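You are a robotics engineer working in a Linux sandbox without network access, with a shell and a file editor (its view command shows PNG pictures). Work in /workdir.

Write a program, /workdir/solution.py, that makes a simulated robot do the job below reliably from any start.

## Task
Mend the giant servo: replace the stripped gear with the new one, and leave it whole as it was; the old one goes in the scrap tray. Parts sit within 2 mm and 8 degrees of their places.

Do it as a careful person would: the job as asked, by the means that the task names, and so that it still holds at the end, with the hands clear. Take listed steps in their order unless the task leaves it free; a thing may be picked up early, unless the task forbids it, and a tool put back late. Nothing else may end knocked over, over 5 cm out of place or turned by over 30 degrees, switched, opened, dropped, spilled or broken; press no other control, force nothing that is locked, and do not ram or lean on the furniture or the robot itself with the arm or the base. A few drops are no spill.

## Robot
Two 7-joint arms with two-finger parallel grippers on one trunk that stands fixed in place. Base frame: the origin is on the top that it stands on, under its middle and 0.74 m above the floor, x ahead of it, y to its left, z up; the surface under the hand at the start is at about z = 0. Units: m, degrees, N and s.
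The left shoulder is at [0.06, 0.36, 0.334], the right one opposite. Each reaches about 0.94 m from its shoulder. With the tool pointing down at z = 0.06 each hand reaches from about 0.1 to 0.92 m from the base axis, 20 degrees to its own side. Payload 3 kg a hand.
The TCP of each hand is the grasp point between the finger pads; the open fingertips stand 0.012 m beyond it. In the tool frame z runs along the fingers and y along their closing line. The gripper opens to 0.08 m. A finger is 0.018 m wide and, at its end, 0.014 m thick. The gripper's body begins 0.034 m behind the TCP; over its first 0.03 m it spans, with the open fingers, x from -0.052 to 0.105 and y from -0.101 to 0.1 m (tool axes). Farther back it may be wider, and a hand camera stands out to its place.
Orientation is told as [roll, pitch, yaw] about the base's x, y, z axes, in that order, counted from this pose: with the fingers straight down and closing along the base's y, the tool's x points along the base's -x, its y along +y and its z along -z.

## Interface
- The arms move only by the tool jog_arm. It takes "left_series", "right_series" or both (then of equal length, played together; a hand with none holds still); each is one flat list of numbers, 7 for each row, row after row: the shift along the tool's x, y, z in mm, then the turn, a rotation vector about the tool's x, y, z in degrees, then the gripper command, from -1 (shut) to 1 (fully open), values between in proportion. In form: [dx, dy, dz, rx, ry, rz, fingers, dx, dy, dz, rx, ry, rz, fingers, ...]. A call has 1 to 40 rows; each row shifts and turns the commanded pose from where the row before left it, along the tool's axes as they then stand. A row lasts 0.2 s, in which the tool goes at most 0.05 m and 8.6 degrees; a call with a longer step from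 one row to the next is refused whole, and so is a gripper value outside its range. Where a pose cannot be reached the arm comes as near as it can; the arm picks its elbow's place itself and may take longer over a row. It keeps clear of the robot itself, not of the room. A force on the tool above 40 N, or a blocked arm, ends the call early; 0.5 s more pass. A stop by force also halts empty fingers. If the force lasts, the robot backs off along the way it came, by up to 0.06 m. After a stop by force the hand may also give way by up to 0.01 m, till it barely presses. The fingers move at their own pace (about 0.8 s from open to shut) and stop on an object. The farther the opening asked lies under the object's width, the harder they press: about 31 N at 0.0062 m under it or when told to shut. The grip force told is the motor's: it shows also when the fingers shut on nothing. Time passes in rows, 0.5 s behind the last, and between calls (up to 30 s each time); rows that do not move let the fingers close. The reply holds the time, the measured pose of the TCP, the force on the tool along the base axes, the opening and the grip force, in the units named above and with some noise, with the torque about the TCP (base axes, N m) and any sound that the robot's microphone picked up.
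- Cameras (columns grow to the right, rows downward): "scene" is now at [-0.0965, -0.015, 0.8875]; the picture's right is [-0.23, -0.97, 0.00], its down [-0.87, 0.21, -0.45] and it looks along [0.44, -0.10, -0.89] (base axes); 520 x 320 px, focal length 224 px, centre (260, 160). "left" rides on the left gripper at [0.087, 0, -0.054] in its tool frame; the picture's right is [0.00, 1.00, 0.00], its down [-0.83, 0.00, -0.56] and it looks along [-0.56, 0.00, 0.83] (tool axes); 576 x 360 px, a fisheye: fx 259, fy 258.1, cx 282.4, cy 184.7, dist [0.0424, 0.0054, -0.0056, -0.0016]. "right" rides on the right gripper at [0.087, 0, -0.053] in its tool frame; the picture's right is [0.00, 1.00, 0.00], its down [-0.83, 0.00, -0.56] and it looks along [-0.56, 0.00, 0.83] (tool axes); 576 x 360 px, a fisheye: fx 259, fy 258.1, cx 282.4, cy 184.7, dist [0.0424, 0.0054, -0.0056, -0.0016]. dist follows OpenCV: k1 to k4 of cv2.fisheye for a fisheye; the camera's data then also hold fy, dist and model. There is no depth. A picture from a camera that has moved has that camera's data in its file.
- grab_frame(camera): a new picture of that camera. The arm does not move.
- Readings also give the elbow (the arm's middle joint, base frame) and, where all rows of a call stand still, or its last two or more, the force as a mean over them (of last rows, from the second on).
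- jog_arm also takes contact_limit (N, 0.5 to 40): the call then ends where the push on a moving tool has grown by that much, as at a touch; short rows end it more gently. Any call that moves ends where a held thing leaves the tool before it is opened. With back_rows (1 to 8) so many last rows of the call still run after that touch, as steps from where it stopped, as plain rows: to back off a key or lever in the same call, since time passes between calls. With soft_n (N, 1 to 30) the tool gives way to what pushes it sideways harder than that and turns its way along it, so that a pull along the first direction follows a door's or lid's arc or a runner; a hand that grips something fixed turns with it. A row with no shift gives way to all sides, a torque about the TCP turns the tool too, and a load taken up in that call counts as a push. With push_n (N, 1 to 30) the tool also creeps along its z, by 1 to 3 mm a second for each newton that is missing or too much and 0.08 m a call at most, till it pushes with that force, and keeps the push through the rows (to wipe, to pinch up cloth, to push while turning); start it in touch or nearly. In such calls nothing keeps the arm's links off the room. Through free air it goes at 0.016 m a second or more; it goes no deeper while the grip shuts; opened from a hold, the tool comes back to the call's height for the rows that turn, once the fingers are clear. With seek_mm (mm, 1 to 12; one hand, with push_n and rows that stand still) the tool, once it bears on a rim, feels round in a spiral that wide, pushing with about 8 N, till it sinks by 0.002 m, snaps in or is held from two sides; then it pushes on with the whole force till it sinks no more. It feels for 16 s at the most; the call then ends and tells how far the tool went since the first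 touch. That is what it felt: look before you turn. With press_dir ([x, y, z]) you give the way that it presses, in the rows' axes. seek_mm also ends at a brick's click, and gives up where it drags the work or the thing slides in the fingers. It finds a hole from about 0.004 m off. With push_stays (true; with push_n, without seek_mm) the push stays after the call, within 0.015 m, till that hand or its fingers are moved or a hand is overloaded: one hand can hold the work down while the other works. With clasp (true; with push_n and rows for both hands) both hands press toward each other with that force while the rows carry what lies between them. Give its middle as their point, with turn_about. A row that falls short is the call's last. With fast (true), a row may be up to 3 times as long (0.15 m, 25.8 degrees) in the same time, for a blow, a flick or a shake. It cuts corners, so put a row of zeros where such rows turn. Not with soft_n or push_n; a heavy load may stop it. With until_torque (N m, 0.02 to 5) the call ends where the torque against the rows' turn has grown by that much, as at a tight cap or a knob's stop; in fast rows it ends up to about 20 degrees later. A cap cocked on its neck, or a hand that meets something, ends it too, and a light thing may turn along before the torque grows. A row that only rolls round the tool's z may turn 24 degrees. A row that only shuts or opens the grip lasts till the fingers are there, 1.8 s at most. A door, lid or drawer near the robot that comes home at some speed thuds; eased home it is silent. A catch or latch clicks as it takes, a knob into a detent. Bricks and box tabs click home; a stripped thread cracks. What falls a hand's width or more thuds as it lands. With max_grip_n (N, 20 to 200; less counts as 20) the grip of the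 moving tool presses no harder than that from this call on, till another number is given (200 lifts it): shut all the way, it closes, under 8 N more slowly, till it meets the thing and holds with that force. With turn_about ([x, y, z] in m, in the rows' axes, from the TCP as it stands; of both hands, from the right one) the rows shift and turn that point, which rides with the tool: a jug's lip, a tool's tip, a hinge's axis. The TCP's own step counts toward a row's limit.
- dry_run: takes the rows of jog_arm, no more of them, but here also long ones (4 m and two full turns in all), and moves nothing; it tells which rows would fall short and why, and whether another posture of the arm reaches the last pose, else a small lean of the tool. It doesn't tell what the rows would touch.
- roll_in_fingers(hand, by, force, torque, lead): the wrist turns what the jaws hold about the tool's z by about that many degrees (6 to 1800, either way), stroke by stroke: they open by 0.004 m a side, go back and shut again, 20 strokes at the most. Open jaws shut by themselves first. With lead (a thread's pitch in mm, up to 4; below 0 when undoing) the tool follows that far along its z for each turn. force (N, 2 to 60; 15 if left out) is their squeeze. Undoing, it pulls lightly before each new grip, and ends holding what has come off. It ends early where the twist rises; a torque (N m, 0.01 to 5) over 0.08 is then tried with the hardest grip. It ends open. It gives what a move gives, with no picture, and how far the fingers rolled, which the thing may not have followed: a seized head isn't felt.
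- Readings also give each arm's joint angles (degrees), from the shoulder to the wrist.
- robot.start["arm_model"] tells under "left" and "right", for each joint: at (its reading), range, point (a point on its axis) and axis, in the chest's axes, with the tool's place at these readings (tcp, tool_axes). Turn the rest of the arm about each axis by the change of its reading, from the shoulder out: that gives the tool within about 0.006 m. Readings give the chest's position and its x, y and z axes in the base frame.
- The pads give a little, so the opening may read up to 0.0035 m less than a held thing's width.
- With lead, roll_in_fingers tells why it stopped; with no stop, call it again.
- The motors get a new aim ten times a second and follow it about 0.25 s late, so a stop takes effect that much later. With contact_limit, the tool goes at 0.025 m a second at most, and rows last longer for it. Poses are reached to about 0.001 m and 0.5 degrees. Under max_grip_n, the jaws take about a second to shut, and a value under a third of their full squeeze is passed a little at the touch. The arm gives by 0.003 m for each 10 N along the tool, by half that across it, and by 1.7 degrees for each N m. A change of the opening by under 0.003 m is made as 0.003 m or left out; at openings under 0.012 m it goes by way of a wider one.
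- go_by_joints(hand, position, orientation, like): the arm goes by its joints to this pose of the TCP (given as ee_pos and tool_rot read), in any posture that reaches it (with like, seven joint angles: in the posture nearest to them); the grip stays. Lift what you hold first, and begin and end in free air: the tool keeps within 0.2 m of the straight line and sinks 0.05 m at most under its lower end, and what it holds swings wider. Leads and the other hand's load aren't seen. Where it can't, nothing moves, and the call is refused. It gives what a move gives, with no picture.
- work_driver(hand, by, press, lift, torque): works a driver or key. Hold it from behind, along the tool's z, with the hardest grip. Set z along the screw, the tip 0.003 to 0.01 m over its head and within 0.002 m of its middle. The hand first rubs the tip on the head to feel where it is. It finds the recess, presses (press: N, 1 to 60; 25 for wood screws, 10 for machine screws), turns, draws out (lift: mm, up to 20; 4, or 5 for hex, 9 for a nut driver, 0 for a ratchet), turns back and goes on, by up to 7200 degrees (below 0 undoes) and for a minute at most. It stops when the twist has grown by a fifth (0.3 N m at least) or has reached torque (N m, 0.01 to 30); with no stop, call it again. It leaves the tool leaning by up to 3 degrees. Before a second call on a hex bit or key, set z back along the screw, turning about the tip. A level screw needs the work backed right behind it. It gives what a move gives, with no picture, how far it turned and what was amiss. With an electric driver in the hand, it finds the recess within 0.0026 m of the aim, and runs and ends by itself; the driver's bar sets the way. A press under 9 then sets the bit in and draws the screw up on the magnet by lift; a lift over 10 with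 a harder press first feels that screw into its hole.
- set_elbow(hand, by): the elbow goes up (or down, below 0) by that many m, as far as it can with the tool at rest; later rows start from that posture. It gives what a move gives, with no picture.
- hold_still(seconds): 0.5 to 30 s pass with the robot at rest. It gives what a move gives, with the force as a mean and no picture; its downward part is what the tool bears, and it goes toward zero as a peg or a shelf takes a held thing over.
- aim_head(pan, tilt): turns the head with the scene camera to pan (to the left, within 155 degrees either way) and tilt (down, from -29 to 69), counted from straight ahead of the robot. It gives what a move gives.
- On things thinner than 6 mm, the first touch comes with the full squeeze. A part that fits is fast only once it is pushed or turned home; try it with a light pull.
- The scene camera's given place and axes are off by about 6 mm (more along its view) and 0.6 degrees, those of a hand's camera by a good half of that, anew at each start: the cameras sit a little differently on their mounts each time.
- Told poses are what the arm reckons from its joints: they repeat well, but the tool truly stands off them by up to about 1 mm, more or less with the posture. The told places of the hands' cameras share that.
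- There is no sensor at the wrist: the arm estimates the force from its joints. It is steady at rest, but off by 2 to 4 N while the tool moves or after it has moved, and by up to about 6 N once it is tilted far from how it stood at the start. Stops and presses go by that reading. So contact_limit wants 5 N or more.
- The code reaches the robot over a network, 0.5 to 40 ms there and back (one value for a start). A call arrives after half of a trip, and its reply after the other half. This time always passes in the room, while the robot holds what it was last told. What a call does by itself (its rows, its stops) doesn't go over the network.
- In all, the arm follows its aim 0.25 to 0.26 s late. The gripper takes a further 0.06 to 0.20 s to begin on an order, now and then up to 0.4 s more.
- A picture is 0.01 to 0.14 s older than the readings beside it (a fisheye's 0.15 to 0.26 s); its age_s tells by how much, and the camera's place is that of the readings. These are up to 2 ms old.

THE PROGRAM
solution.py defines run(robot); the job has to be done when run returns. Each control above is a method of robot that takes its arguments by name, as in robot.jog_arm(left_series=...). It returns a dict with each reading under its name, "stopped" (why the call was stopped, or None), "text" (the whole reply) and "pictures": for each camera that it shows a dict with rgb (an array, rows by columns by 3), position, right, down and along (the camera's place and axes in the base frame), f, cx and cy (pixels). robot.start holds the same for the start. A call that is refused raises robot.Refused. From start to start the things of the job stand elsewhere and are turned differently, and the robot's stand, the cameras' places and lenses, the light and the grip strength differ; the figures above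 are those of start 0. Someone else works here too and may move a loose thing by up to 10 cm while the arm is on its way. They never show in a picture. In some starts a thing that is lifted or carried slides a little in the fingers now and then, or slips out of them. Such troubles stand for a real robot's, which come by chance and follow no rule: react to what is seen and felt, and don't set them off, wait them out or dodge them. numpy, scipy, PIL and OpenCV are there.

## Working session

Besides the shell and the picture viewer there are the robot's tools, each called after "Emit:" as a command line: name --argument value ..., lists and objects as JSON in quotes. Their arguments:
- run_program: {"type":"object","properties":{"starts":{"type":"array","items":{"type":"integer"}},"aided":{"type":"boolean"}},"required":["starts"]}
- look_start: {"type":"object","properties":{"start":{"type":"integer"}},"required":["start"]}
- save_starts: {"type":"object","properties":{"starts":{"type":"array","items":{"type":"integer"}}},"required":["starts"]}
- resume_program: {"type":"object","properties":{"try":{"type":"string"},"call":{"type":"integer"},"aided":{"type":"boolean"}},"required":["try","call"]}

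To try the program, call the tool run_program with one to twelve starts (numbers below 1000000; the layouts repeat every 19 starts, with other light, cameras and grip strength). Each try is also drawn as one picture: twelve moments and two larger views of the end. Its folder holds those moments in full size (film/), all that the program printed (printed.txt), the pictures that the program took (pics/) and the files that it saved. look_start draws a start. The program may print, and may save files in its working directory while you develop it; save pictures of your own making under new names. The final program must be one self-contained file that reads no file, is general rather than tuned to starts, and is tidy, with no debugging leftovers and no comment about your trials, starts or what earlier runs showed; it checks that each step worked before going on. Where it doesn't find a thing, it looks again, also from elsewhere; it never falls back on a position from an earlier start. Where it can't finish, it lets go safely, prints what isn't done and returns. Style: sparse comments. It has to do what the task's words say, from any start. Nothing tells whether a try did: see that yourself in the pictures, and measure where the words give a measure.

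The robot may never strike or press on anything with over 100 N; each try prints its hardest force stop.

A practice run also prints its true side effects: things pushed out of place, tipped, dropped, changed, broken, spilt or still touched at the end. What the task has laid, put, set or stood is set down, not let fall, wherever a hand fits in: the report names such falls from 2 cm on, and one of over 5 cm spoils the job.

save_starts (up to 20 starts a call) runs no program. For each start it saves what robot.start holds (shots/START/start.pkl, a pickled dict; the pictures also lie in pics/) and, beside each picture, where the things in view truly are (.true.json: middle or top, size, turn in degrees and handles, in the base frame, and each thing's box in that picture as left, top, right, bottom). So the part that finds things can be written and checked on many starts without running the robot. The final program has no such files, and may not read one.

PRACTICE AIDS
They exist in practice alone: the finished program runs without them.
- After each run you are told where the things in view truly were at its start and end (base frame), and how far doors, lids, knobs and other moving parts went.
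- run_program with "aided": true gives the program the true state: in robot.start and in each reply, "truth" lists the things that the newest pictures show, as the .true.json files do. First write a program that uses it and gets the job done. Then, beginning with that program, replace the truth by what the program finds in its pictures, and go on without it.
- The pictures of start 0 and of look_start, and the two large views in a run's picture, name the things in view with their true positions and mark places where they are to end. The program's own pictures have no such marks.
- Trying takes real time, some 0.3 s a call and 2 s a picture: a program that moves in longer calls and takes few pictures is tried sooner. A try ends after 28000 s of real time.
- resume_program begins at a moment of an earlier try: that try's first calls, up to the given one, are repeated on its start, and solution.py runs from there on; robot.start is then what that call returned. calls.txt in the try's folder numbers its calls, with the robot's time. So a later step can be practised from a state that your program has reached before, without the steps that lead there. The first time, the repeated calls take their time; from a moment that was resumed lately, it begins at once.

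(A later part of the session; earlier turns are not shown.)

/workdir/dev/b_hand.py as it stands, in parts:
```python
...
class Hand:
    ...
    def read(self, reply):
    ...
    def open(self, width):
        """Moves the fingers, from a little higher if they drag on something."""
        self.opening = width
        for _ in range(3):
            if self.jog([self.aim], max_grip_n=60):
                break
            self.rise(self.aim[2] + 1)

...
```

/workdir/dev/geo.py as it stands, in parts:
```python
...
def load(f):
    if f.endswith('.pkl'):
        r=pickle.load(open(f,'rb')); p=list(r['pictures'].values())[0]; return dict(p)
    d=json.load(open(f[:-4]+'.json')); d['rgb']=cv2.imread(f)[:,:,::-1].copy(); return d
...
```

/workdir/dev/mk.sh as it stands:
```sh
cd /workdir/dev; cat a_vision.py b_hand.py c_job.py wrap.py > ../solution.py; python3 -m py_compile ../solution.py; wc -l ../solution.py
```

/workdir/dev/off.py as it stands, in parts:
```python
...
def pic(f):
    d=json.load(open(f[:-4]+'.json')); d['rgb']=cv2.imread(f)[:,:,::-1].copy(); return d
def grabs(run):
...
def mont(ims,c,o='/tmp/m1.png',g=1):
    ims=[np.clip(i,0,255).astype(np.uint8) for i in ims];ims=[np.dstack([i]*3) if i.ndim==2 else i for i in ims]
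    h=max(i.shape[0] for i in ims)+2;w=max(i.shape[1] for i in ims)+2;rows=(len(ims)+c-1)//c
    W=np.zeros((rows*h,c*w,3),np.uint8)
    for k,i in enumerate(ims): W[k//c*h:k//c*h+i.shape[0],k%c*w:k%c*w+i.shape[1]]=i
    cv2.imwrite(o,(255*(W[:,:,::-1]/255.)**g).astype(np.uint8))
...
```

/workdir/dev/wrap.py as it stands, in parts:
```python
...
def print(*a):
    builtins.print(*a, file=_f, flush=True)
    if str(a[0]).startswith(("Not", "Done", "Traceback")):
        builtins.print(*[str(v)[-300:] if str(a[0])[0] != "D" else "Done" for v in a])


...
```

```bash
cd /workdir; sh dev/mk.sh; cat dev/off.py dev/t8.py dev/t7.py dev/rc.py dev/sh.py; ls runs | tail -8; ls runs/029 | head -20
```

```text
1266 ../solution.py
import sys,json,glob,os,numpy as np,cv2
sys.path.insert(0,'/workdir/dev')
from a_vision import *
np.set_printoptions(precision=2,suppress=True,linewidth=200)
def pic(f):
    d=json.load(open(f[:-4]+'.json')); d['rgb']=cv2.imread(f)[:,:,::-1].copy(); return d
def grabs(run):
    L=json.load(open(run+'/log.json'))
    G=[e for e in L if e['call']=='grab_frame']
    F=[f for f in sorted(glob.glob(run+'/pics/*.png'),key=lambda f:int(os.path.basename(f).split('_')[0])) if not os.path.basename(f).startswith('000')]
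    F=F[len(F)-len(G):]
    mount=np.zeros(6)
    for e in L:
        for n in e.get('notes',[]):
            if n[0]=='servo' and len(n)>3: mount=np.array(n[3])
    for e,f in zip(G,F): e['file']=f;e['mount']=mount
    return G
def view(e,mount=None): return View(pic(e['file']),e['mount'] if mount is None else mount)
def mont(ims,c,o='/tmp/m1.png',g=1):
    ims=[np.clip(i,0,255).astype(np.uint8) for i in ims];ims=[np.dstack([i]*3) if i.ndim==2 else i for i in ims]
    h=max(i.shape[0] for i in ims)+2;w=max(i.shape[1] for i in ims)+2;rows=(len(ims)+c-1)//c
    W=np.zeros((rows*h,c*w,3),np.uint8)
    for k,i in enumerate(ims): W[k//c*h:k//c*h+i.shape[0],k%c*w:k%c*w+i.shape[1]]=i
    cv2.imwrite(o,(255*(W[:,:,::-1]/255.)**g).astype(np.uint8))
R16=['runs/016_start%d'%s for s in (1,2,3,4,5,6,7,8,9,13,15,19)]
__name__='x'
exec(open('/workdir/dev/t7.py').read())
COL={'servo wheel':red,'gear cover':blue,'output gear':grey,'brass gear':yellow,'stripped gear':brown,'new gear':white}
def cands(v,board,colour,ref):
    pts=place(board,grid(220,420,2,7))
    rgb=v.at(pts,v.balanced(board).astype(np.float32));rel=relief(rgb)
    odd=ramp(np.abs(rel).max(2),0.04,0.2)
    if ref is not None: odd=np.minimum(odd,ramp(np.abs(rel-ref).max(2),0.04,0.2))
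    on=(np.abs(unplace(board,pts)[...,:2])<BOARD).all(-1)
    score=disc_mean(colour(rgb)*odd,6)*(0.6+0.4*on)
    return pts,score,rel,rgb
ims=[]
for run in ['runs/024_start6','runs/024_start9']+R16:
    G=grabs(run);ref=None;first=True
    for k,e in enumerate(G):
        n=[n for n in e.get('notes',[]) if n[0]=='survey']
        if run in R16:
            if k>0: continue
            n=[['survey','new gear',e['truth']['new gear']]]
        if not n: continue
        s=e['truth']['giant servo'];board=pose_at(s[0]+40,s[1],MAT);v=view(e)
        name,t=n[0][1:3]
        pts,score,rel,rgb=cands(v,board,COL[name],ref)
        if ref is None: ref=rel
        for o,q in e['truth'].items():
            if o in COL and o!=name and q[2]<60: score[apart(pts,np.array(q[:2]))<(40 if o=='gear cover' else 18)]=0
        if run not in R16: ims.append(np.hstack([rgb,np.dstack([score*255]*3)]))
        out=[]
        for _ in range(4):
            b=peak(score);out.append('%.2f(%.0f)'%(score[b],apart(pts[b],np.array(t[:2]))));score=score*(apart(pts,pts[b])>30)
        print(run[5:],name,out)
mont(ims,4)
exec(open('/workdir/dev/off.py').read())
import time
gear=lambda disc=5,hub=5.8,h=10:Turned([(14.2,0,disc),(hub,disc,h)],[(1.5,0),(1.5,10)][:1+(h==10)])
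SH={'servo wheel':Turned([(8,0,6.2),(15.85,6.2,12.5)],[(4.6,0)]),'gear cover':Shell(36.6,17.15,28),'output gear':gear(6,4.5,22),'brass gear':gear(),'stripped gear':gear(),'new gear':gear()}
def tilt(pose): return np.degrees(np.arccos(np.clip(turning(pose)[2, 2], -1, 1)))
def cases():
    for run in ['runs/024_start6','runs/024_start9','runs/023_start1']:
        G=grabs(run);cur=[]
        if run.endswith('023_start1'):
            m=[n[3] for e in json.load(open(run+'/log.json')) for n in e.get('notes',[]) if n[0]=='servo' and len(n)>3]
        for e in G+[{}]:
            n=[n for n in e.get('notes',[]) if n[0]=='view']
            if n: cur.append((e,n[0]))
            elif cur: yield run,cur[0][1][1],np.array(cur[-1][1][2]),[view(e) for e,_ in cur]; cur=[]
if __name__=='__main__':
  rng=np.random.default_rng(0)
  for run,name,t,views in cases():
    if name=='gear cover': continue
    t0=time.time();sh=SH[name]
    res=match_shape(views,sh,t[:3]+rng.uniform(-10,10,3))
    h=sh.rims[:,2].max()
    print(run[5:],name,t,'%.1fs'%(time.time()-t0))
    last=None
    for sc,p,share in res:
        key=(round(tilt(p)/20),round(sc/15))
        if last is None or abs(tilt(p)-last)>15 or name=='gear cover': print('     %.0f %.2f'%(sc,share),place(p,h/2*UP)-t[:3],'tilt %.0f yaw %.0f'%(tilt(p),p[3]))
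        if last is None: last=tilt(p)
import sys,re
for d in sys.argv[1:]:
    print('==',d)
    for l in open(d+'/dev.txt'):
        l=l.strip()
        if re.search(r'CHAOS|SLIP|examined|\] tip|Not done|leant|out of reach|blocked|force on|Traceback|Error|^END| D right|^D ',l) and not l.startswith('Trying') and not re.match(r'\[[23]\d\] examined new',l) and not ('examined stripped' in l and re.search(r' 2[34]\.\d+\] \d',l)):
            l=re.sub(r'(\.\d)\d+',r'\1',l) if 'examined' not in l else l
            print('  ',re.sub(r' +',' ',l).replace('; the commanded pose is now the measured one','')[:24 if l.startswith('END') else 170])
import sys,json,numpy as np
np.set_printoptions(precision=1,suppress=True,linewidth=220)
L=json.load(open(sys.argv[1]+'/log.json'));a,b=int(sys.argv[2]),int(sys.argv[3]);name=sys.argv[4] if len(sys.argv)>4 else None
for e in L:
    if a<=e['n']<=b:
        r=e['read'];print(e['n'],e['call'][:4],e['args'],'t%.1f'%r['clock'],np.array(r['right_ee_pos'])*1000,np.array(r['right_tool_rot']),'F',np.array(r['right_wrist_force']),'w%.1f g%.0f'%(r['right_gripper_width']*1000,r['right_grip_force']),e['truth'].get(name,''),[n[0] for n in e.get('notes',[])] or '')
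028_start20
028_start21
029_start0
029_start1
029_start13
029_start15
029_start3
029_start4ls: cannot access 'runs/029': No such file or directory
```

```bash
cd /workdir; for s in 0 1 4; do echo == $s; grep -E "CHAOS|SLIP|examined|lead|Not done|\] tip" runs/029_start$s/dev.txt | sed -E 's/ +/ /g' | cut -c1-150 | grep -A40 -m1 "lead output" | head -44; done
```

```text
== 0
[87] lead output gear [297.41 -71.41 22. ] 0.641
[93] examined output gear [281.75 -99.59 20.92] 173.429 0.571 0.0 [333. 81. 26. -90. 0.]
[93] examined output gear [276.59 -39.38 69.48] 107.51 0.392 1.0 [333. 81. 26. -90. 0.]
[93] examined output gear [266.61 -29.5 93.26] 126.823 0.341 0.974 [333. 81. 26. -90. 0.]
[93] lead output gear [217.41 10.59 22. ] 0.609
[99] examined output gear [240.43 -8.15 25.66] 95.333 0.322 1.0 [333. 81. 26. -90. 0.]
[99] lead output gear [217.41 -21.41 22. ] 0.592
[105] examined output gear [201.6 -5.18 17.06] 110.862 0.325 0.602 [333. 81. 26. -90. 0.]
[105] lead output gear [275.41 -29.41 22. ] 0.54
[111] examined output gear [273.8 -35.77 61.83] 114.158 0.452 0.997 [333. 81. 26. -90. 0.]
[112] tip [ 274.09 -43.66 72.46 -267.94 20. 0. ] -94.158
[117] SLIP output gear the output gear is not in the fingers [274.1 -43.6 72.3 92.3 20. 0. ]
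[125] lead output gear [217.41 -17.41 22. ] 0.612
[131] examined output gear [201.6 5.1 17.48] 110.714 0.331 0.6 [333. 81. 26. -90. 0.]
[131] lead output gear [299.41 -71.41 22. ] 0.593
[138] examined output gear [ 282.33 -100.51 19.46] 171.391 0.562 0.0 [333. 81. 26. -90. 0.]
[138] examined output gear [274.87 -37.85 70.36] 96.329 0.396 0.997 [333. 81. 26. -90. 0.]
[138] examined output gear [260.1 -68.58 93.04] 125.918 0.287 0.632 [333. 81. 26. -90. 0.]
[138] lead output gear [271.41 -29.41 22. ] 0.564
[144] examined output gear [271.53 -31.99 55.77] 116.624 0.404 0.995 [333. 81. 26. -90. 0.]
[144] examined output gear [289.04 -46.48 13.19] 84.911 0.337 1.0 [333. 81. 26. -90. 0.]
[144] examined output gear [257.67 -33.39 93.44] 123.239 0.309 0.993 [333. 81. 26. -90. 0.]
[144] examined output gear [273.97 -34.21 69.63] 105.03 0.31 1.0 [333. 81. 26. -90. 0.]
[144] lead output gear [217.41 14.59 22. ] 0.555
[150] examined output gear [229.74 33.49 11.65] 120.974 0.311 1.0 [333. 81. 26. -90. 0.]
[153] lead output gear [255.41 -77.41 22. ] 0.961
[159] examined output gear [ 282.68 -100.28 18.49] 173.345 0.555 0.0 [333. 81. 26. -90. 0.]
[159] lead output gear [ 241.41 -105.41 22. ] 0.93
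[169] examined output gear [ 253.74 -122.14 5.56] 106.725 0.366 0.827 [333. 81. 26. -90. 0.]
[169] lead output gear [217.41 24.59 22. ] 0.911
[175] examined output gear [230.71 7.24 10.13] 121.357 0.332 1.0 [333. 81. 26. -90. 0.]
[175] lead output gear [215.41 54.59 22. ] 0.886
[181] examined output gear [210.46 42.77 22.39] 107.579 0.326 1.0 [333. 81. 26. -90. 0.]
[184] lead output gear [217.41 -43.41 22. ] 0.943
[190] examined output gear [236.36 -39.21 30.32] 106.51 0.328 1.0 [333. 81. 26. -90. 0.]
[190] lead output gear [213.41 -73.41 22. ] 0.913
[196] examined output gear [212.81 -94.44 23.09] 116.287 0.329 1.0 [333. 81. 26. -90. 0.]
[196] lead output gear [217.41 -11.41 22. ] 0.879
[202] examined output gear [238.02 4.25 37.94] 92.137 0.279 0.989 [333. 81. 26. -90. 0.]
[202] lead output gear [249.41 90.59 22. ] 0.864
[208] examined output gear [256.22 78.3 13.84] 99.574 0.287 1.0 [333. 81. 26. -90. 0.]
== 1
[80] lead output gear [241.66 29.27 22. ] 0.776
[86] examined output gear [221.39 51.23 35.72] 126.238 0.261 0.931 [275. 91. 96. -90. 2.]
[86] lead output gear [213.66 105.27 22. ] 0.734
[93] examined output gear [221.4 110.11 4.57] 83.245 0.432 1.0 [275. 91. 96. -84. 1.]
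[93] lead output gear [251.66 73.27 22. ] 0.493
[99] examined output gear [225.24 96.88 102.15] 65.093 0.436 0.25 [275. 91. 96. -84. 1.]
[99] examined output gear [225.43 89.92 102.7 ] 65.334 0.41 0.292 [275. 91. 96. -84. 1.]
[99] examined output gear [251.05 96.14 78.1 ] 101.622 0.377 0.714 [275. 91. 96. -84. 1.]
[99] examined output gear [232.37 65.73 10.98] 111.859 0.345 0.723 [275. 91. 96. -84. 1.]
[99] lead output gear [317.66 27.27 22. ] 0.455
[105] examined output gear [344.13 16.44 16.5 ] 163.572 0.566 0.0 [275. 91. 96. -84. 1.]
[105] examined output gear [293.86 33.22 99.37] 75.04 0.285 0.457 [275. 91. 96. -84. 1.]
[108] lead output gear [241.66 29.27 22. ] 0.93
[118] examined output gear [254.3 36.37 21.41] 120.818 0.28 0.662 [275. 91. 96. -84. 1.]
[118] lead output gear [217.66 149.27 22. ] 0.92
[126] examined output gear [236.5 150.36 3.5 ] 97.192 0.404 1.0 [275. 91. 96. -84. 1.]
[126] lead output gear [245.66 -0.73 22. ] 0.897
[132] examined output gear [252.84 -18.92 0.62] 119.049 0.266 0.844 [275. 91. 96. -82. 5.]
[132] lead output gear [211.66 179.27 22. ] 0.889
[138] examined output gear [211.06 161.95 22.79] 109.243 0.49 1.0 [275. 91. 96. -82. 5.]
[139] tip [203.89 161.94 35.71 180.15 10. 0. ] 119.243
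[143] SLIP output gear the output gear is not in the fingers [204.2 162. 35.8 180.4 10. 0. ]
[147] lead output gear [217.66 109.27 22. ] 0.687
[153] examined output gear [239.83 107.08 27.02] 99.306 0.36 0.956 [275. 91. 96. -82. 5.]
[153] lead output gear [249.66 55.27 22. ] 0.52
[159] examined output gear [235.11 67.56 82.18] 112.241 0.463 0.848 [275. 91. 96. -82. 5.]
[160] tip [227.11 67.58 92.56 179.82 -20. 0. ] 92.241
[169] SLIP output gear the output gear is not in the fingers [227.1 67.6 92.5 179.8 -19.8 0.2]
[173] lead output gear [247.66 55.27 22. ] 0.575
[179] examined output gear [225.16 83.16 102.57] 66.449 0.406 0.3 [275. 91. 96. -82. 5.]
[179] examined output gear [231.99 67.54 76.15] 110.688 0.376 0.853 [275. 91. 96. -82. 5.]
[179] examined output gear [228.38 68.7 109.05] 64.703 0.344 0.513 [275. 91. 96. -82. 5.]
[179] examined output gear [269.28 60.08 6.39] 74.405 0.32 0.667 [275. 91. 96. -82. 5.]
[179] lead output gear [217.66 113.27 22. ] 0.507
[186] examined output gear [220.23 131.52 5.44] 81.678 0.378 0.994 [275. 91. 96. -82. 5.]
[186] lead output gear [243.66 93.27 22. ] 0.493
[192] examined output gear [246.78 86.18 28.59] 103.825 0.387 0.966 [275. 91. 96. -82. 5.]
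[192] examined output gear [231.56 75.36 51.35] 63.815 0.277 1.0 [275. 91. 96. -82. 5.]
[192] lead output gear [209.66 55.27 22. ] 0.492
[198] examined output gear [223.46 59.82 19.85] 84.663 0.38 0.999 [275. 91. 96. -82. 5.]
[201] lead output gear [241.66 29.27 22. ] 0.959
== 4
[174] lead output gear [220.17 80.06 22. ] 0.648
[180] examined output gear [243.08 84.56 34.48] 96.492 0.359 0.956 [ 349. 233. 26. -100. 0.]
[180] lead output gear [220.17 114.06 22. ] 0.574
[190] examined output gear [218.86 132.57 1.98] 76.573 0.317 1.0 [ 349. 233. 26. -100. 0.]
[190] lead output gear [300.17 74.06 22. ] 0.491
[196] examined output gear [275.11 108.92 88.59] 0.853 0.601 0.076 [ 349. 233. 26. -100. 0.]
[196] examined output gear [298.51 81.02 13.29] 106.772 0.395 0.912 [ 349. 233. 26. -100. 0.]
[196] examined output gear [284.27 87.46 56.98] 85.714 0.35 0.827 [ 349. 233. 26. -100. 0.]
[196] examined output gear [276.2 75.78 67.51] 117.06 0.328 0.996 [ 349. 233. 26. -100. 0.]
[196] lead output gear [340.17 228.06 22. ] 0.448
[204] examined output gear [349.09 232.6 25.95] 2.24 0.82 0.85 [ 349. 233. 26. -100. 0.]
[254] examined stripped gear [ 355.68 -140.54 24.35] 3.053 0.841 0.921 [ 355. -140. 24. 155. 0.]
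[348] SLIP wheel the wheel does not go on [274.5 94.9 114.3 89.3 -0.3 0. ]
[358] lead wheel [288.17 2.06 22. ] 0.999
[364] examined wheel [290.88 -0.05 21.5 ] 1.991 1.045 1.0 [290. 1. 22. -89. 0.]
```

```bash
cd /workdir; cat > /tmp/v.py <<'E'
exec(open('/workdir/dev/off.py').read())
import glob
ims=[]
for run in sorted(glob.glob('runs/029_start*')):
    G=grabs(run)
    for e in G:
        n=[n for n in e.get('notes',[]) if n[0]=='lead']
        if n: print(run,e['n'],n[0][1],np.round(np.array(e['read']['right_ee_pos'])*1000),e['truth'].get({'wheel':'servo wheel','cover':'gear cover'}.get(n[0][1],n[0][1])), e['file']) if e['read']['right_ee_pos'][2]>0.25 else 0
E
python3 /tmp/v.py
```

```text
runs/029_start0 22 new gear [297.  15. 321.] [255, -140, 30, -90.0, 0] runs/029_start0/pics/026_right.png
runs/029_start0 87 output gear [296.  15. 320.] [333, 81, 26, -90.0, 0] runs/029_start0/pics/105_right.png
runs/029_start0 125 output gear [297.  15. 320.] [333, 81, 26, -90.0, 0] runs/029_start0/pics/151_right.png
runs/029_start0 153 output gear [ 357. -184.  323.] [333, 81, 26, -90.0, 0] runs/029_start0/pics/183_right.png
runs/029_start0 184 output gear [357. 214. 320.] [333, 81, 26, -90.0, 0] runs/029_start0/pics/217_right.png
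runs/029_start0 212 output gear [237.  14. 320.] [333, 81, 26, -90.0, 0] runs/029_start0/pics/248_right.png
runs/029_start0 238 output gear [298.  13. 319.] [333, 81, 26, -90.0, 0] runs/029_start0/pics/276_right.png
runs/029_start0 265 output gear [ 357. -187.  321.] [333, 81, 26, -90.0, 0] runs/029_start0/pics/306_right.png
runs/029_start0 290 output gear [297.  14. 320.] [333, 81, 26, -90.0, 0] runs/029_start0/pics/332_right.png
runs/029_start0 333 output gear [297.  14. 320.] [333, 81, 26, -90.0, 0] runs/029_start0/pics/377_right.png
runs/029_start0 359 output gear [297.  14. 320.] [333, 81, 26, -90.0, 0] runs/029_start0/pics/405_right.png
runs/029_start0 377 output gear [297.  14. 320.] [333, 81, 26, -90.0, 0] runs/029_start0/pics/424_right.png
runs/029_start0 412 output gear [298.  14. 320.] [333, 81, 26, -90.0, 0] runs/029_start0/pics/460_right.png
runs/029_start0 441 output gear [298.  15. 321.] [333, 81, 26, -90.0, 0] runs/029_start0/pics/490_right.png
runs/029_start1 18 new gear [297. 114. 320.] [255, -40, 30, -90.0, 0] runs/029_start1/pics/023_right.png
runs/029_start1 80 output gear [297. 114. 320.] [275, 91, 96, -90.0, 2] runs/029_start1/pics/098_right.png
runs/029_start1 108 output gear [357. -86. 321.] [275, 91, 96, -84.0, 1] runs/029_start1/pics/133_right.png
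runs/029_start1 147 output gear [298. 114. 320.] [275, 91, 96, -82.0, 5] runs/029_start1/pics/177_right.png
runs/029_start1 173 output gear [296. 114. 320.] [275, 91, 96, -82.0, 5] runs/029_start1/pics/207_right.png
runs/029_start1 201 output gear [357. -85. 322.] [275, 91, 96, -82.0, 5] runs/029_start1/pics/238_right.png
runs/029_start1 235 output gear [298. 114. 320.] [275, 91, 96, -82.0, 5] runs/029_start1/pics/275_right.png
runs/029_start1 268 output gear [298. 113. 323.] [275, 91, 96, -81.0, 5] runs/029_start1/pics/311_right.png
runs/029_start1 282 output gear [298. 114. 323.] [275, 91, 96, -81.0, 5] runs/029_start1/pics/326_right.png
runs/029_start1 305 output gear [298. 112. 322.] [275, 91, 96, -81.0, 5] runs/029_start1/pics/350_right.png
runs/029_start1 335 output gear [358. -86. 320.] [275, 91, 96, -81.0, 5] runs/029_start1/pics/382_right.png
runs/029_start1 364 output gear [297. 114. 320.] [274, 91, 96, -81.0, 0] runs/029_start1/pics/413_right.png
runs/029_start1 404 output gear [297. 113. 320.] [343, -32, 26, -78.0, 0] runs/029_start1/pics/455_right.png
runs/029_start13 17 new gear [252. 103. 320.] [205, -40, 30, -90.0, 0] runs/029_start13/pics/021_right.png
runs/029_start13 94 brass gear [250. 102. 320.] [255, 235, 20, -93.0, 180] runs/029_start13/pics/114_right.png
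runs/029_start13 134 brass gear [251. 103. 320.] [237, -73, 20, -133.0, 0] runs/029_start13/pics/162_right.png
runs/029_start13 228 brass gear [252. 104. 320.] [224, 111, 93, -132.0, 22] runs/029_start13/pics/264_right.png
runs/029_start13 253 brass gear [252. 103. 320.] [297, 282, 20, 162.0, 0] runs/029_start13/pics/291_right.png
runs/029_start13 278 brass gear [252. 103. 319.] [282, 158, 29, 171.0, 59] runs/029_start13/pics/318_right.png
runs/029_start13 291 brass gear [252. 103. 319.] [282, 158, 29, 171.0, 59] runs/029_start13/pics/332_right.png
runs/029_start13 305 brass gear [255. 103. 321.] [282, 158, 29, 171.0, 59] runs/029_start13/pics/347_right.png
runs/029_start13 318 brass gear [255. 104. 321.] [282, 158, 29, 172.0, 59] runs/029_start13/pics/361_right.png
runs/029_start13 334 brass gear [252. 103. 320.] [282, 158, 29, 172.0, 59] runs/029_start13/pics/378_right.png
runs/029_start13 350 brass gear [253. 105. 321.] [282, 158, 29, 172.0, 59] runs/029_start13/pics/395_right.png
runs/029_start13 365 brass gear [253. 104. 320.] [282, 158, 29, 172.0, 59] runs/029_start13/pics/411_right.png
runs/029_start15 16 new gear [301. 106. 321.] [255, -40, 30, -90.0, 0] runs/029_start15/pics/020_right.png
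runs/029_start15 39 wheel [301. 106. 319.] [286, 0, 22, -90.0, 0] runs/029_start15/pics/048_right.png
runs/029_start15 63 wheel [300. 105. 320.] [276, -1, 22, -92.0, 0] runs/029_start15/pics/078_right.png
runs/029_start15 153 stripped gear [300. 106. 320.] [355, -140, 24, -179.0, 0] runs/029_start15/pics/182_right.png
runs/029_start3 20 new gear [252.  67. 321.] [205, -90, 30, -90.0, 0] runs/029_start3/pics/024_right.png
runs/029_start3 105 brass gear [252.  67. 320.] [286, 181, 20, -90.0, 0] runs/029_start3/pics/126_right.png
runs/029_start3 153 stripped gear [251.  68. 319.] [305, -191, 24, -179.0, 0] runs/029_start3/pics/180_right.png
runs/029_start3 181 new gear [252.  67. 319.] [211, -97, 28, -107.0, 50] runs/029_start3/pics/211_right.png
runs/029_start3 209 new gear [252.  67. 320.] [236, -183, 20, -134.0, 0] runs/029_start3/pics/242_right.png
runs/029_start4 18 new gear [304. 109. 321.] [255, -40, 30, -90.0, 0] runs/029_start4/pics/022_right.png
runs/029_start4 63 cover [304. 109. 320.] [390, 63, 33, -60.0, 90] runs/029_start4/pics/077_right.png
runs/029_start4 92 cover [304. 109. 320.] [350, -32, 29, 0.0, 0] runs/029_start4/pics/114_right.png
runs/029_start4 119 cover [304. 108. 321.] [347, -36, 29, -90.0, 0] runs/029_start4/pics/145_right.png
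runs/029_start4 174 output gear [304. 108. 321.] [349, 233, 26, -100.0, 0] runs/029_start4/pics/206_right.png
runs/029_start4 358 wheel [304. 108. 320.] [290, 1, 22, -89.0, 0] runs/029_start4/pics/402_right.png
```

```bash
cd /workdir; cat > /tmp/v.py <<'E'
exec(open('/workdir/dev/off.py').read())
fs=['runs/029_start0/pics/105_right.png','runs/029_start0/pics/217_right.png','runs/029_start1/pics/098_right.png','runs/029_start4/pics/206_right.png']
mont([cv2.resize(pic(f)['rgb'],None,fx=1.5,fy=1.5,interpolation=cv2.INTER_CUBIC) for f in fs],2)
E
python3 /tmp/v.py
```

```text
(no output)
```

View /tmp/m1.png

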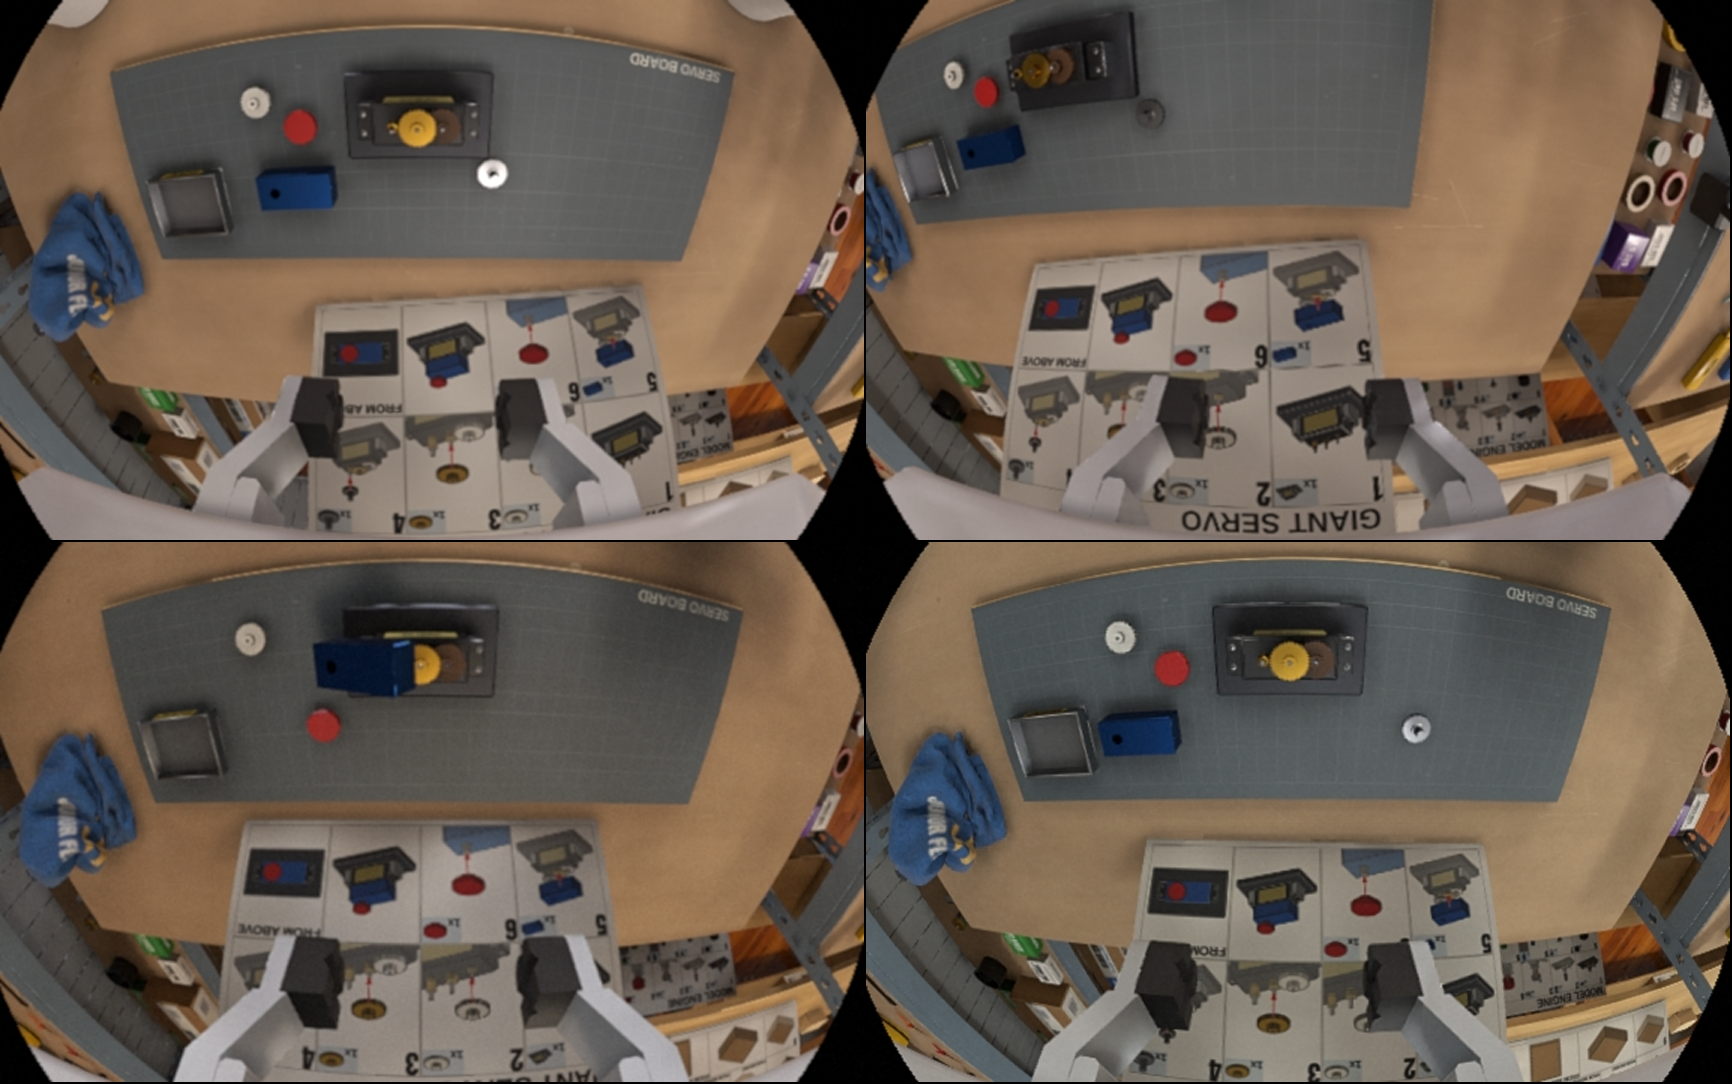

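```bash
cd /workdir; sed -E 's/ +/ /g' runs/029_start1/dev.txt | awk '/\[4[0-9]\]|\[5[0-9]\]|\[6[0-9]\]|\[7[0-9]\]|CHAOS|Trying/' | cut -c1-200 | head -50; python3 dev/sh.py runs/029_start1 48 76 "gear cover" | cut -c1-200
```

```text
 T[40] servo wheel [342, 19, 32, -90.0, 1] rel [ 0.1 0.6 -7.7]
 T[41] servo wheel [342, 19, 22, -90.0, 1] rel [ 0.1 0.7 -7.5]
[41] down True [-0.76 0.03 0.6 -0.06 0. 0. ] 30.7
 T[42] servo wheel [342, 19, 22, -90.0, 0] rel [ 0.1 0.7 -7.4]
[45] servo [274.13 109.98 0. 90.27 0. 0. ] 0.931
[52] gripped [274.6 109.4 87.3 90.2 0. 0. ] [ 0.58 0. -18.3 ] 34.6 [ 2.8 -1. -0.1]
[53] rock 0 [-0.76 0.21 0. -0.07 0. -0.1 ] [ 4.8 0.4 -2.6] 
 T[54] gear cover [275, 110, 83, -90.0, 1] rel [-0.1 0.7 -4.8]
[54] rock 1 [-0.26 0.11 0.5 0.13 0. 1.3 ] [ 5.3 -0.7 -3.6] 
 T[55] output gear [273, 91, 96, -90.0, 1] rel [ -0.3 -18.4 7.5]
 T[55] gear cover [274, 110, 83, -90.0, 1] rel [ 0.7 0.6 -5.5]
 T[55] giant servo [274, 110, 54, -90.0, 1] 
[55] rock 2 [-2.06 0.21 1.2 0.03 0.1 -1.3 ] [-0.5 -4.7 -1.4] 
 T[56] output gear [275, 91, 96, -90.0, 0] rel [ 0.5 -18.4 8. ]
 T[56] gear cover [275, 110, 83, -90.0, 0] rel [ 0.5 0.6 -5. ]
 T[56] giant servo [275, 110, 54, -90.0, 0] 
[56] rock 3 [-0.86 0.21 0.7 0.03 0.1 -0.3 ] [ 1.1 -3.6 -3.7] 
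 T[57] output gear [275, 91, 96, -90.0, 1] rel [ -0.2 -18.4 7.3]
 T[57] gear cover [276, 110, 83, -90.0, 1] rel [ 0.8 0.6 -5.7]
 T[57] giant servo [275, 110, 54, -90.0, 1] 
[57] rock 4 [-0.16 0.21 1.4 -0.07 0.1 1.4 ] [ 0. -1.8 -2.9] 
 T[58] output gear [273, 91, 96, -90.0, 1] rel [ -0.3 -18.4 7. ]
 T[58] gear cover [274, 110, 83, -90.0, 1] rel [ 0.7 0.6 -6. ]
 T[58] giant servo [274, 110, 54, -90.0, 1] 
[58] rock 5 [-2.06 0.21 1.7 0.03 0.1 -1.6 ] [ 0.1 -3.8 -0.4] 
 T[59] output gear [274, 91, 96, -90.0, 0] rel [ -0.4 -18.5 7.7]
 T[59] gear cover [275, 110, 83, -90.0, 0] rel [ 0.6 0.5 -5.3]
 T[59] giant servo [275, 110, 54, -90.0, 0] 
[59] rock 6 [-0.96 0.31 1. -0.07 0. -0.4 ] [ 0.8 -2.3 -1.9] 
 T[60] output gear [275, 91, 96, -90.0, 1] rel [ -0.2 -18.5 6.9]
 T[60] gear cover [275, 110, 83, -90.0, 1] rel [-0.2 0.5 -6.1]
 T[60] giant servo [275, 110, 54, -90.0, 1] 
[60] rock 7 [-0.16 0.31 1.8 -0.07 0. 1.1 ] [ 5.7 -2.1 -3.6] 
 X[61] t=89.4 ['heard: pop']
 T[61] gear cover [274, 110, 85, -89.0, 3] rel [ 0.5 0.1 -6.3]
 T[61] giant servo [275, 110, 54, -90.0, 0] 
[61] rock 8 [-1.86 0.71 4. 0.43 -0.1 -2.2 ] [ 0.9 -1.6 3.5] heard: pop
 T[62] output gear [275, 91, 96, -90.0, 0] rel [ 1. -18.8 5.8]
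 T[62] gear cover [274, 110, 84, -89.0, 1] rel [ 0. 0.2 -6.2]
 T[63] gear cover [274, 110, 100, -89.0, 1] rel [ 0.3 0.4 -6. ]
 T[65] gear cover [341, 229, 49, -90.0, 1] rel [-0.1 0.1 -5.6]
 T[66] gear cover [341, 230, 29, -90.0, 1] rel [ 0. 0.4 -5.9]
[66] down True [-1.66 1.33 1.6 0.03 0.1 0.1 ] 34.3
 T[67] gear cover [337, 230, 30, -90.0, 3] rel [-4. 0.5 -4.8]
 T[68] gear cover [337, 229, 54, -90.0, 3] rel [-4. 0. -5.4]
 T[69] gear cover [268, 141, 140, -90.0, 3] rel [-4.7 0.4 -4.7]
 T[70] brass gear [275, 110, 84, -90.0, 0] 
 T[70] stripped gear [275, 129, 79, -90.0, 0] 
[70] servo [273.19 110.06 0. 90.54 0. 0. ] 0.922
 T[71] gear cover [269, 92, 126, -89.0, 3] rel [-2.9 0.3 -5. ]
48 jog_ {'contact_limit': 10} t78.7 [274.  110.4  86.4] [ 0.   0.  90.3] F [-1.2 -0.7 -0.3] w49.9 g0 [275, 110, 83, -90.0, 0] 
49 jog_ {} t79.4 [274.  109.3  86.2] [ 0.   0.  90.2] F [ 1.7 -0.7 -0.5] w49.9 g0 [275, 110, 83, -90.0, 0] 
50 jog_ {} t80.2 [274.1 110.4  87.4] [ 0.   0.  90.2] F [ 0.4 -1.3 -1.1] w49.9 g0 [275, 110, 83, -90.0, 0] 
51 jog_ {} t80.9 [274.1 110.2  87.3] [ 0.   0.  90.2] F [ 0.5 -1.4 -0.9] w49.9 g0 [275, 110, 83, -90.0, 0] 
52 jog_ {'max_grip_n': 60} t82.6 [274.6 109.4  87.3] [ 0.   0.  90.2] F [ 2.8 -1.  -0.1] w34.6 g33 [275, 110, 83, -90.0, 0] ['gripped']
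53 jog_ {} t83.3 [274.6 109.4  87.3] [-0.1  0.  90.2] F [ 4.8  0.4 -2.6] w34.6 g33 [275, 110, 83, -90.0, 0] ['rock']
54 jog_ {} t84.1 [275.1 109.3  87.8] [ 1.3  0.  90.4] F [ 5.3 -0.7 -3.6] w34.6 g32 [275, 110, 83, -90.0, 1] ['rock']
55 jog_ {} t84.8 [273.3 109.4  88.5] [-1.3  0.1 90.3] F [-0.5 -4.7 -1.4] w34.6 g34 [274, 110, 83, -90.0, 1] ['rock']
56 jog_ {} t85.5 [274.5 109.4  88. ] [-0.3  0.1 90.3] F [ 1.1 -3.6 -3.7] w34.6 g34 [275, 110, 83, -90.0, 0] ['rock']
57 jog_ {} t86.4 [275.2 109.4  88.7] [ 1.4  0.1 90.2] F [ 0.  -1.8 -2.9] w34.6 g33 [276, 110, 83, -90.0, 1] ['rock']
58 jog_ {} t87.2 [273.3 109.4  89. ] [-1.6  0.1 90.3] F [ 0.1 -3.8 -0.4] w34.6 g33 [274, 110, 83, -90.0, 1] ['rock']
59 jog_ {} t87.9 [274.4 109.5  88.3] [-0.4  0.  90.2] F [ 0.8 -2.3 -1.9] w34.6 g34 [275, 110, 83, -90.0, 0] ['rock']
60 jog_ {} t88.7 [275.2 109.5  89.1] [ 1.1  0.  90.2] F [ 5.7 -2.1 -3.6] w34.6 g33 [275, 110, 83, -90.0, 1] ['rock']
61 jog_ {} t89.4 [273.5 109.9  91.3] [-2.2 -0.1 90.7] F [ 0.9 -1.6  3.5] w34.6 g33 [274, 110, 85, -89.0, 3] ['rock']
62 jog_ {} t90.5 [274.  109.8  90.2] [-0.2 -0.1 90.7] F [ 1.9 -0.3  0.4] w34.6 g33 [274, 110, 84, -89.0, 1] 
63 jog_ {} t92.5 [273.7 109.6 106. ] [-0.2 -0.1 90.7] F [ 0.5 -0.6  0.8] w34.6 g33 [274, 110, 100, -89.0, 1] 
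64 dry_ {} t92.5 [273.7 109.6 106. ] [-0.2 -0.1 90.7] F [ 0.5 -0.6  0.8] w34.6 g33 [274, 110, 100, -89.0, 1] 
65 jog_ {} t96.5 [341.1 228.9  54.6] [ 0.   0.1 90.2] F [ 0.5 -1.2  2. ] w34.3 g33 [341, 229, 49, -90.0, 1] 
66 jog_ {'contact_limit': 7} t99.6 [341.  229.6  34.9] [ 0.1  0.1 90.3] F [-0.3 -0.2  1.8] w34.3 g33 [341, 230, 29, -90.0, 1] ['down']
67 jog_ {'max_grip_n': 60} t100.6 [341.  229.5  34.8] [ 0.1  0.1 90.3] F [-0.2  0.   0.8] w44.4 g0 [337, 230, 30, -90.0, 3] 
68 jog_ {} t102.1 [341.  229.   59.4] [ 0.1  0.1 90.3] F [ 0.1  0.8 -1. ] w44.4 g0 [337, 229, 54, -90.0, 3] 
69 jog_ {} t104.3 [272.7 140.6 144.7] [ 0.   0.1 90.3] F [ 0.  -1.3  0.4] w44.4 g0 [268, 141, 140, -90.0, 3] 
70 grab {'camera': 'right'} t104.3 [272.7 140.6 144.7] [ 0.   0.1 90.3] F [ 0.  -1.3  0.4] w44.4 g0 [268, 141, 140, -90.0, 3] ['servo']
71 jog_ {} t106.1 [271.9  91.7 131. ] [ 0.   0.  90.8] F [-1.4  0.6 -0.5] w41.3 g0 [269, 92, 126, -89.0, 3] 
72 jog_ {} t106.8 [274.3  90.9 130.8] [ 0.   0.  90.8] F [-0.5  1.1  0.4] w41.3 g0 [271, 91, 126, -89.0, 3] 
73 jog_ {} t107.6 [272.8  91.8 130.8] [ 0.   0.  90.8] F [-0.7  0.6 -0.4] w41.3 g0 [270, 92, 126, -89.0, 3] 
74 jog_ {} t108.3 [273.   90.7 130.7] [ 0.   0.  90.8] F [ 1.3  0.2 -0.5] w41.3 g0 [270, 91, 125, -89.0, 3] 
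75 jog_ {'contact_limit': 10} t111.3 [273.5  91.2  97.9] [ 0.   0.  90.8] F [-0.7  0.2 -0.3] w41.3 g1 [270, 71, 80, -101.0, 36] 
76 jog_ {'max_grip_n': 60} t112.4 [273.5  91.3  97.8] [ 0.  -0.1 90.8] F [-1.   0.4 -0.3] w34.8 g33 [274, 68, 83, -89.0, 32] ['gripped', 'SLIP']
```

```bash
cd /workdir; cat > /tmp/v.py <<'E'
exec(open('/workdir/dev/off.py').read())
G=grabs('runs/029_start1')
fs=[e['file'] for e in G if e['n'] in (45,70)]
print(fs)
mont([cv2.resize(pic(f)['rgb'],None,fx=1.5,fy=1.5,interpolation=cv2.INTER_CUBIC) for f in fs],2,g=0.7)
E
python3 /tmp/v.py; ls runs/029_start1/pics | sed -n 75,100p | tr '\n' ' '; ls runs/029_start1/; cat runs/029_start1/printed.txt | tail -5; sed -n 60,72p runs/029_start1/calls.txt | cut -c1-200
```

```text
['runs/029_start1/pics/056_right.png', 'runs/029_start1/pics/086_right.png']
156_right.json 156_right.png 158_right.json 158_right.png 160_right.json 160_right.png 163_right.json 163_right.png 165_right.json 165_right.png 167_right.json 167_right.png 177_right.json 177_right.png 180_right.json 180_right.png 182_right.json 182_right.png 184_right.json 184_right.png 187_right.json 187_right.png 189_right.json 189_right.png 191_right.json 191_right.png calls.txt
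dev.txt
film
film.png
log.json
pics
printed.txt
solution.py
Not done: the output gear could not be brought to its place
60 88.7 s jog_arm
61 89.4 s jog_arm
62 90.5 s jog_arm
63 92.5 s jog_arm
64 92.7 s dry_run
65 96.5 s jog_arm
66 99.6 s jog_arm
67 100.6 s jog_arm
68 102.1 s jog_arm
69 104.3 s jog_arm
70 104.3 s grab_frame
71 106.1 s jog_arm
72 106.8 s jog_arm
```

View /tmp/m1.png

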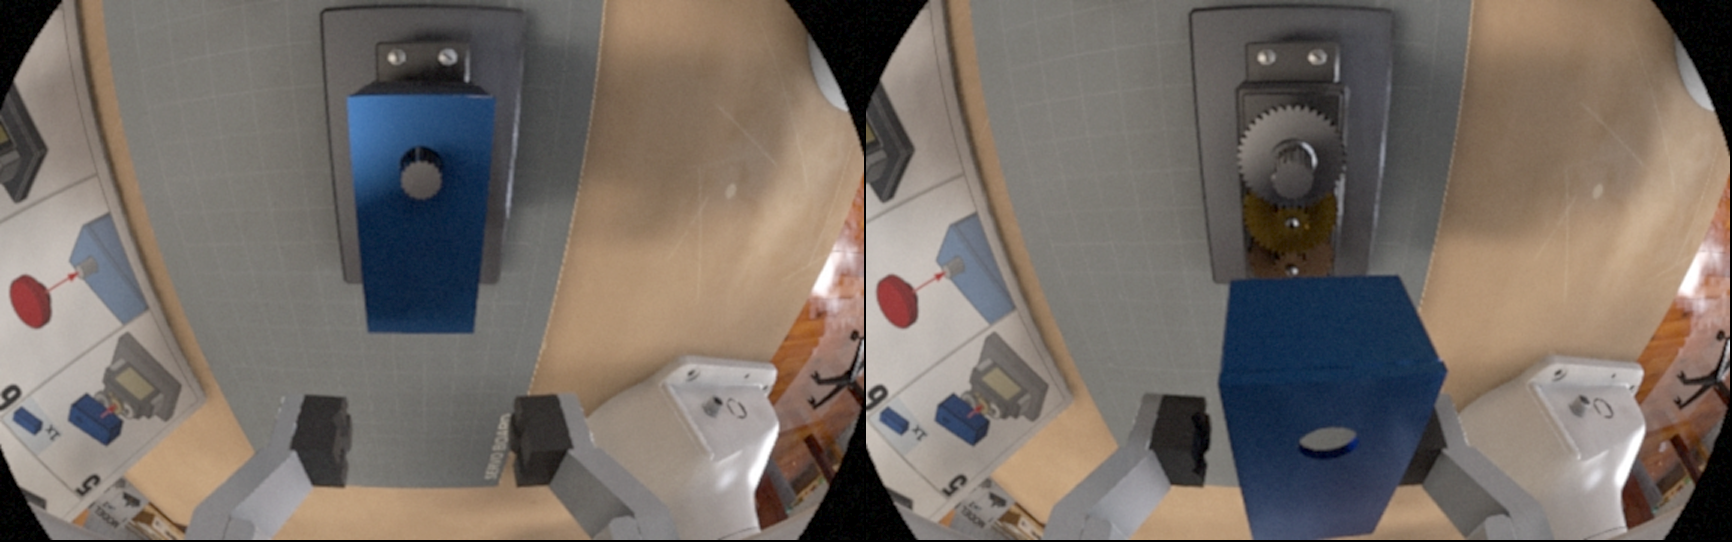

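```bash
cd /workdir; cat > /tmp/v.py <<'E'
import json,glob,numpy as np
tot=0;rel={}
for f in sorted(glob.glob('runs/*/log.json')):
    L=json.load(open(f))
    for i in range(1,len(L)-2):
        a,b,c=L[i-1],L[i],L[i+1]
        if 'right_gripper_width' not in a['read'] or 'right_grip_force' not in a['read']: continue
        if a['read']['right_grip_force']>15 and b['read']['right_grip_force']<5 and b['read']['right_gripper_width']>a['read']['right_gripper_width']+0.002:
            p=np.array(a['read']['right_ee_pos'])*1000
            for n,t in a['truth'].items():
                if n in('giant servo','scrap tray') or n not in b['truth']: continue
                w=a['read']['right_gripper_width']*1000
                if np.linalg.norm(np.array(t[:3])-p)<14 and (n=='gear cover')==(w>33) and (n=='servo wheel')==(29<w<33):
                    d=np.array(b['truth'][n][:3])-t[:3]; e=np.array(c['truth'][n][:3])-t[:3]
                    rel.setdefault(n,[]).append(round(w,1))
                    if np.abs(d[:2]).max()>2.5 or e[2]>4: print(f[5:-9],b['n'],n,round(w,1),t,d,e,a['read']['right_grip_force'])
for n in rel: print(n,len(rel[n]),np.unique(rel[n],return_counts=True))
E
python3 /tmp/v.py
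```

```text
019_start2 17 gear cover 34.6 [347, 110, 291, -180.0, 0] [  -8   -8 -252] [  -8   -8 -252] 30.9
019_start2 29 output gear 26.0 [336, 283, 139, -90.0, 60] [   0   20 -113] [   0   20 -113] 31.1
019_start2 44 servo wheel 30.7 [346, 110, 293, 180.0, 1] [  436   698 -1026] [  436   698 -1026] 30.5
024_start6 157 gear cover 73.4 [355, 219, 68, -32.0, 41] [ -7 -12 -39] [ -7 -12 -39] 42.1
024_start6 190 output gear 26.1 [353, -131, 54, -86.0, 75] [  5  12 -26] [  5  12 -26] 42.4
024_start6 266 brass gear 26.1 [356, -95, 52, -89.0, 75] [ -1 -13  -6] [ -1 -13  -6] 41.9
024_start9 161 gear cover 34.6 [346, 196, 69, -90.0, 51] [  6 -24 -40] [  6 -24 -40] 30.3
024_start9 193 output gear 26.3 [345, -124, 56, -86.0, 74] [  2  15 -28] [  2  15 -28] 30.0
024_start9 229 servo wheel 30.7 [345, -128, 55, -90.0, 75] [ -1 -26 -29] [ -1 -26 -29] 29.6
024_start9 256 brass gear 26.0 [449, 15, 397, 180.0, 74] [  21   43 -392] [  21   43 -392] 29.7
024_start9 294 stripped gear 26.3 [286, 242, 62, -90.0, 44] [  0 -22 -42] [  0 -22 -42] 30.6
025_start3 132 new gear 8.1 [238, -139, 25, -65.0, 24] [ 0 -3 -5] [ 0 -3 -5] 27.6
027_start8 215 gear cover 73.4 [345, 21, 74, -28.0, 143] [  9  14 -45] [  9  14 -45] 40.8
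029_start1 67 gear cover 34.3 [341, 230, 29, -90.0, 1] [-4  0  1] [-4 -1 25] 33.0
029_start13 89 brass gear 25.9 [277, 235, 108, -90.0, 0] [-22   0 -88] [-22   0 -88] 29.0
029_start13 273 brass gear 25.6 [243, 152, 108, 162.0, 0] [ 39   6 -79] [ 39   6 -79] 28.6
029_start3 176 new gear 26.1 [205, -90, 85, -90.0, 0] [  6  -7 -57] [  6  -7 -57] 27.8
029_start4 58 gear cover 34.6 [305, 72, 142, -90.0, 0] [  85   -9 -109] [  85   -9 -109] 29.7
029_start4 89 gear cover 73.5 [350, -38, 38, 0.0, 20] [ 0  6 -9] [ 0  6 -9] 30.6
servo wheel 67 (array([29.9, 30. , 30.3, 30.4, 30.5, 30.6, 30.7, 30.8, 30.9, 31. ]), array([ 1,  2,  3,  4,  1, 12, 22, 13,  6,  3]))
gear cover 66 (array([34.2, 34.3, 34.4, 34.5, 34.6, 34.7, 34.8, 73.4, 73.5]), array([ 1,  2,  5, 22, 29,  2,  2,  2,  1]))
output gear 64 (array([ 8. , 25.5, 25.6, 25.7, 25.8, 26. , 26.1, 26.2, 26.3, 26.4]), array([ 1,  2,  1,  2,  2,  3, 11, 13, 19, 10]))
brass gear 68 (array([25.5, 25.6, 25.8, 25.9, 26. , 26.1, 26.2, 26.3, 26.4]), array([ 2,  8,  1,  6,  7, 12, 12, 12,  8]))
stripped gear 33 (array([25.9, 26. , 26.1, 26.2, 26.3, 26.4]), array([ 3,  7, 10,  5,  7,  1]))
new gear 31 (array([ 8.1, 25.2, 25.5, 25.8, 25.9, 26. , 26.1, 26.2, 26.3, 26.4]), array([1, 1, 1, 3, 5, 9, 5, 2, 3, 1]))
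```

```bash
cd /workdir; cat > dev/t9.py <<'E'
exec(open('/workdir/dev/off.py').read())
import pickle
COL={'servo wheel':red,'gear cover':blue,'output gear':grey,'brass gear':yellow,'stripped gear':brown,'new gear':white}
cases=[]
for run in sorted(glob.glob('runs/02[4579]_start*')+glob.glob('runs/03*_start*')):
    try: G=grabs(run)
    except Exception as x: continue
    first=None
    for e in G:
        n=[n for n in e.get('notes',[]) if n[0] in('lead','survey')]
        if not n or e['read']['right_ee_pos'][2]<0.25 or 'giant servo' not in e['truth']: continue
        if first is None: first=e; continue
        cases.append((run,first,e))
pickle.dump(cases,open('/tmp/cases.pkl','wb'))
print(len(cases))
import collections
c=collections.Counter()
for run,f,e in cases:
    for k in COL:
        t=e['truth'].get(k)
        if t: c[k,t[2]>60,10<t[4]<170]+=1
print(c)
E
python3 dev/t9.py
```

```text
66
Counter({('servo wheel', False, False): 65, ('new gear', False, False): 52, ('gear cover', False, False): 51, ('output gear', False, False): 38, ('brass gear', True, False): 33, ('stripped gear', False, False): 32, ('stripped gear', True, False): 32, ('brass gear', False, False): 21, ('output gear', True, False): 20, ('new gear', True, False): 13, ('gear cover', True, True): 10, ('brass gear', False, True): 9, ('output gear', False, True): 8, ('gear cover', True, False): 3, ('gear cover', False, True): 2, ('servo wheel', False, True): 1, ('brass gear', True, True): 1, ('new gear', False, True): 1})
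```

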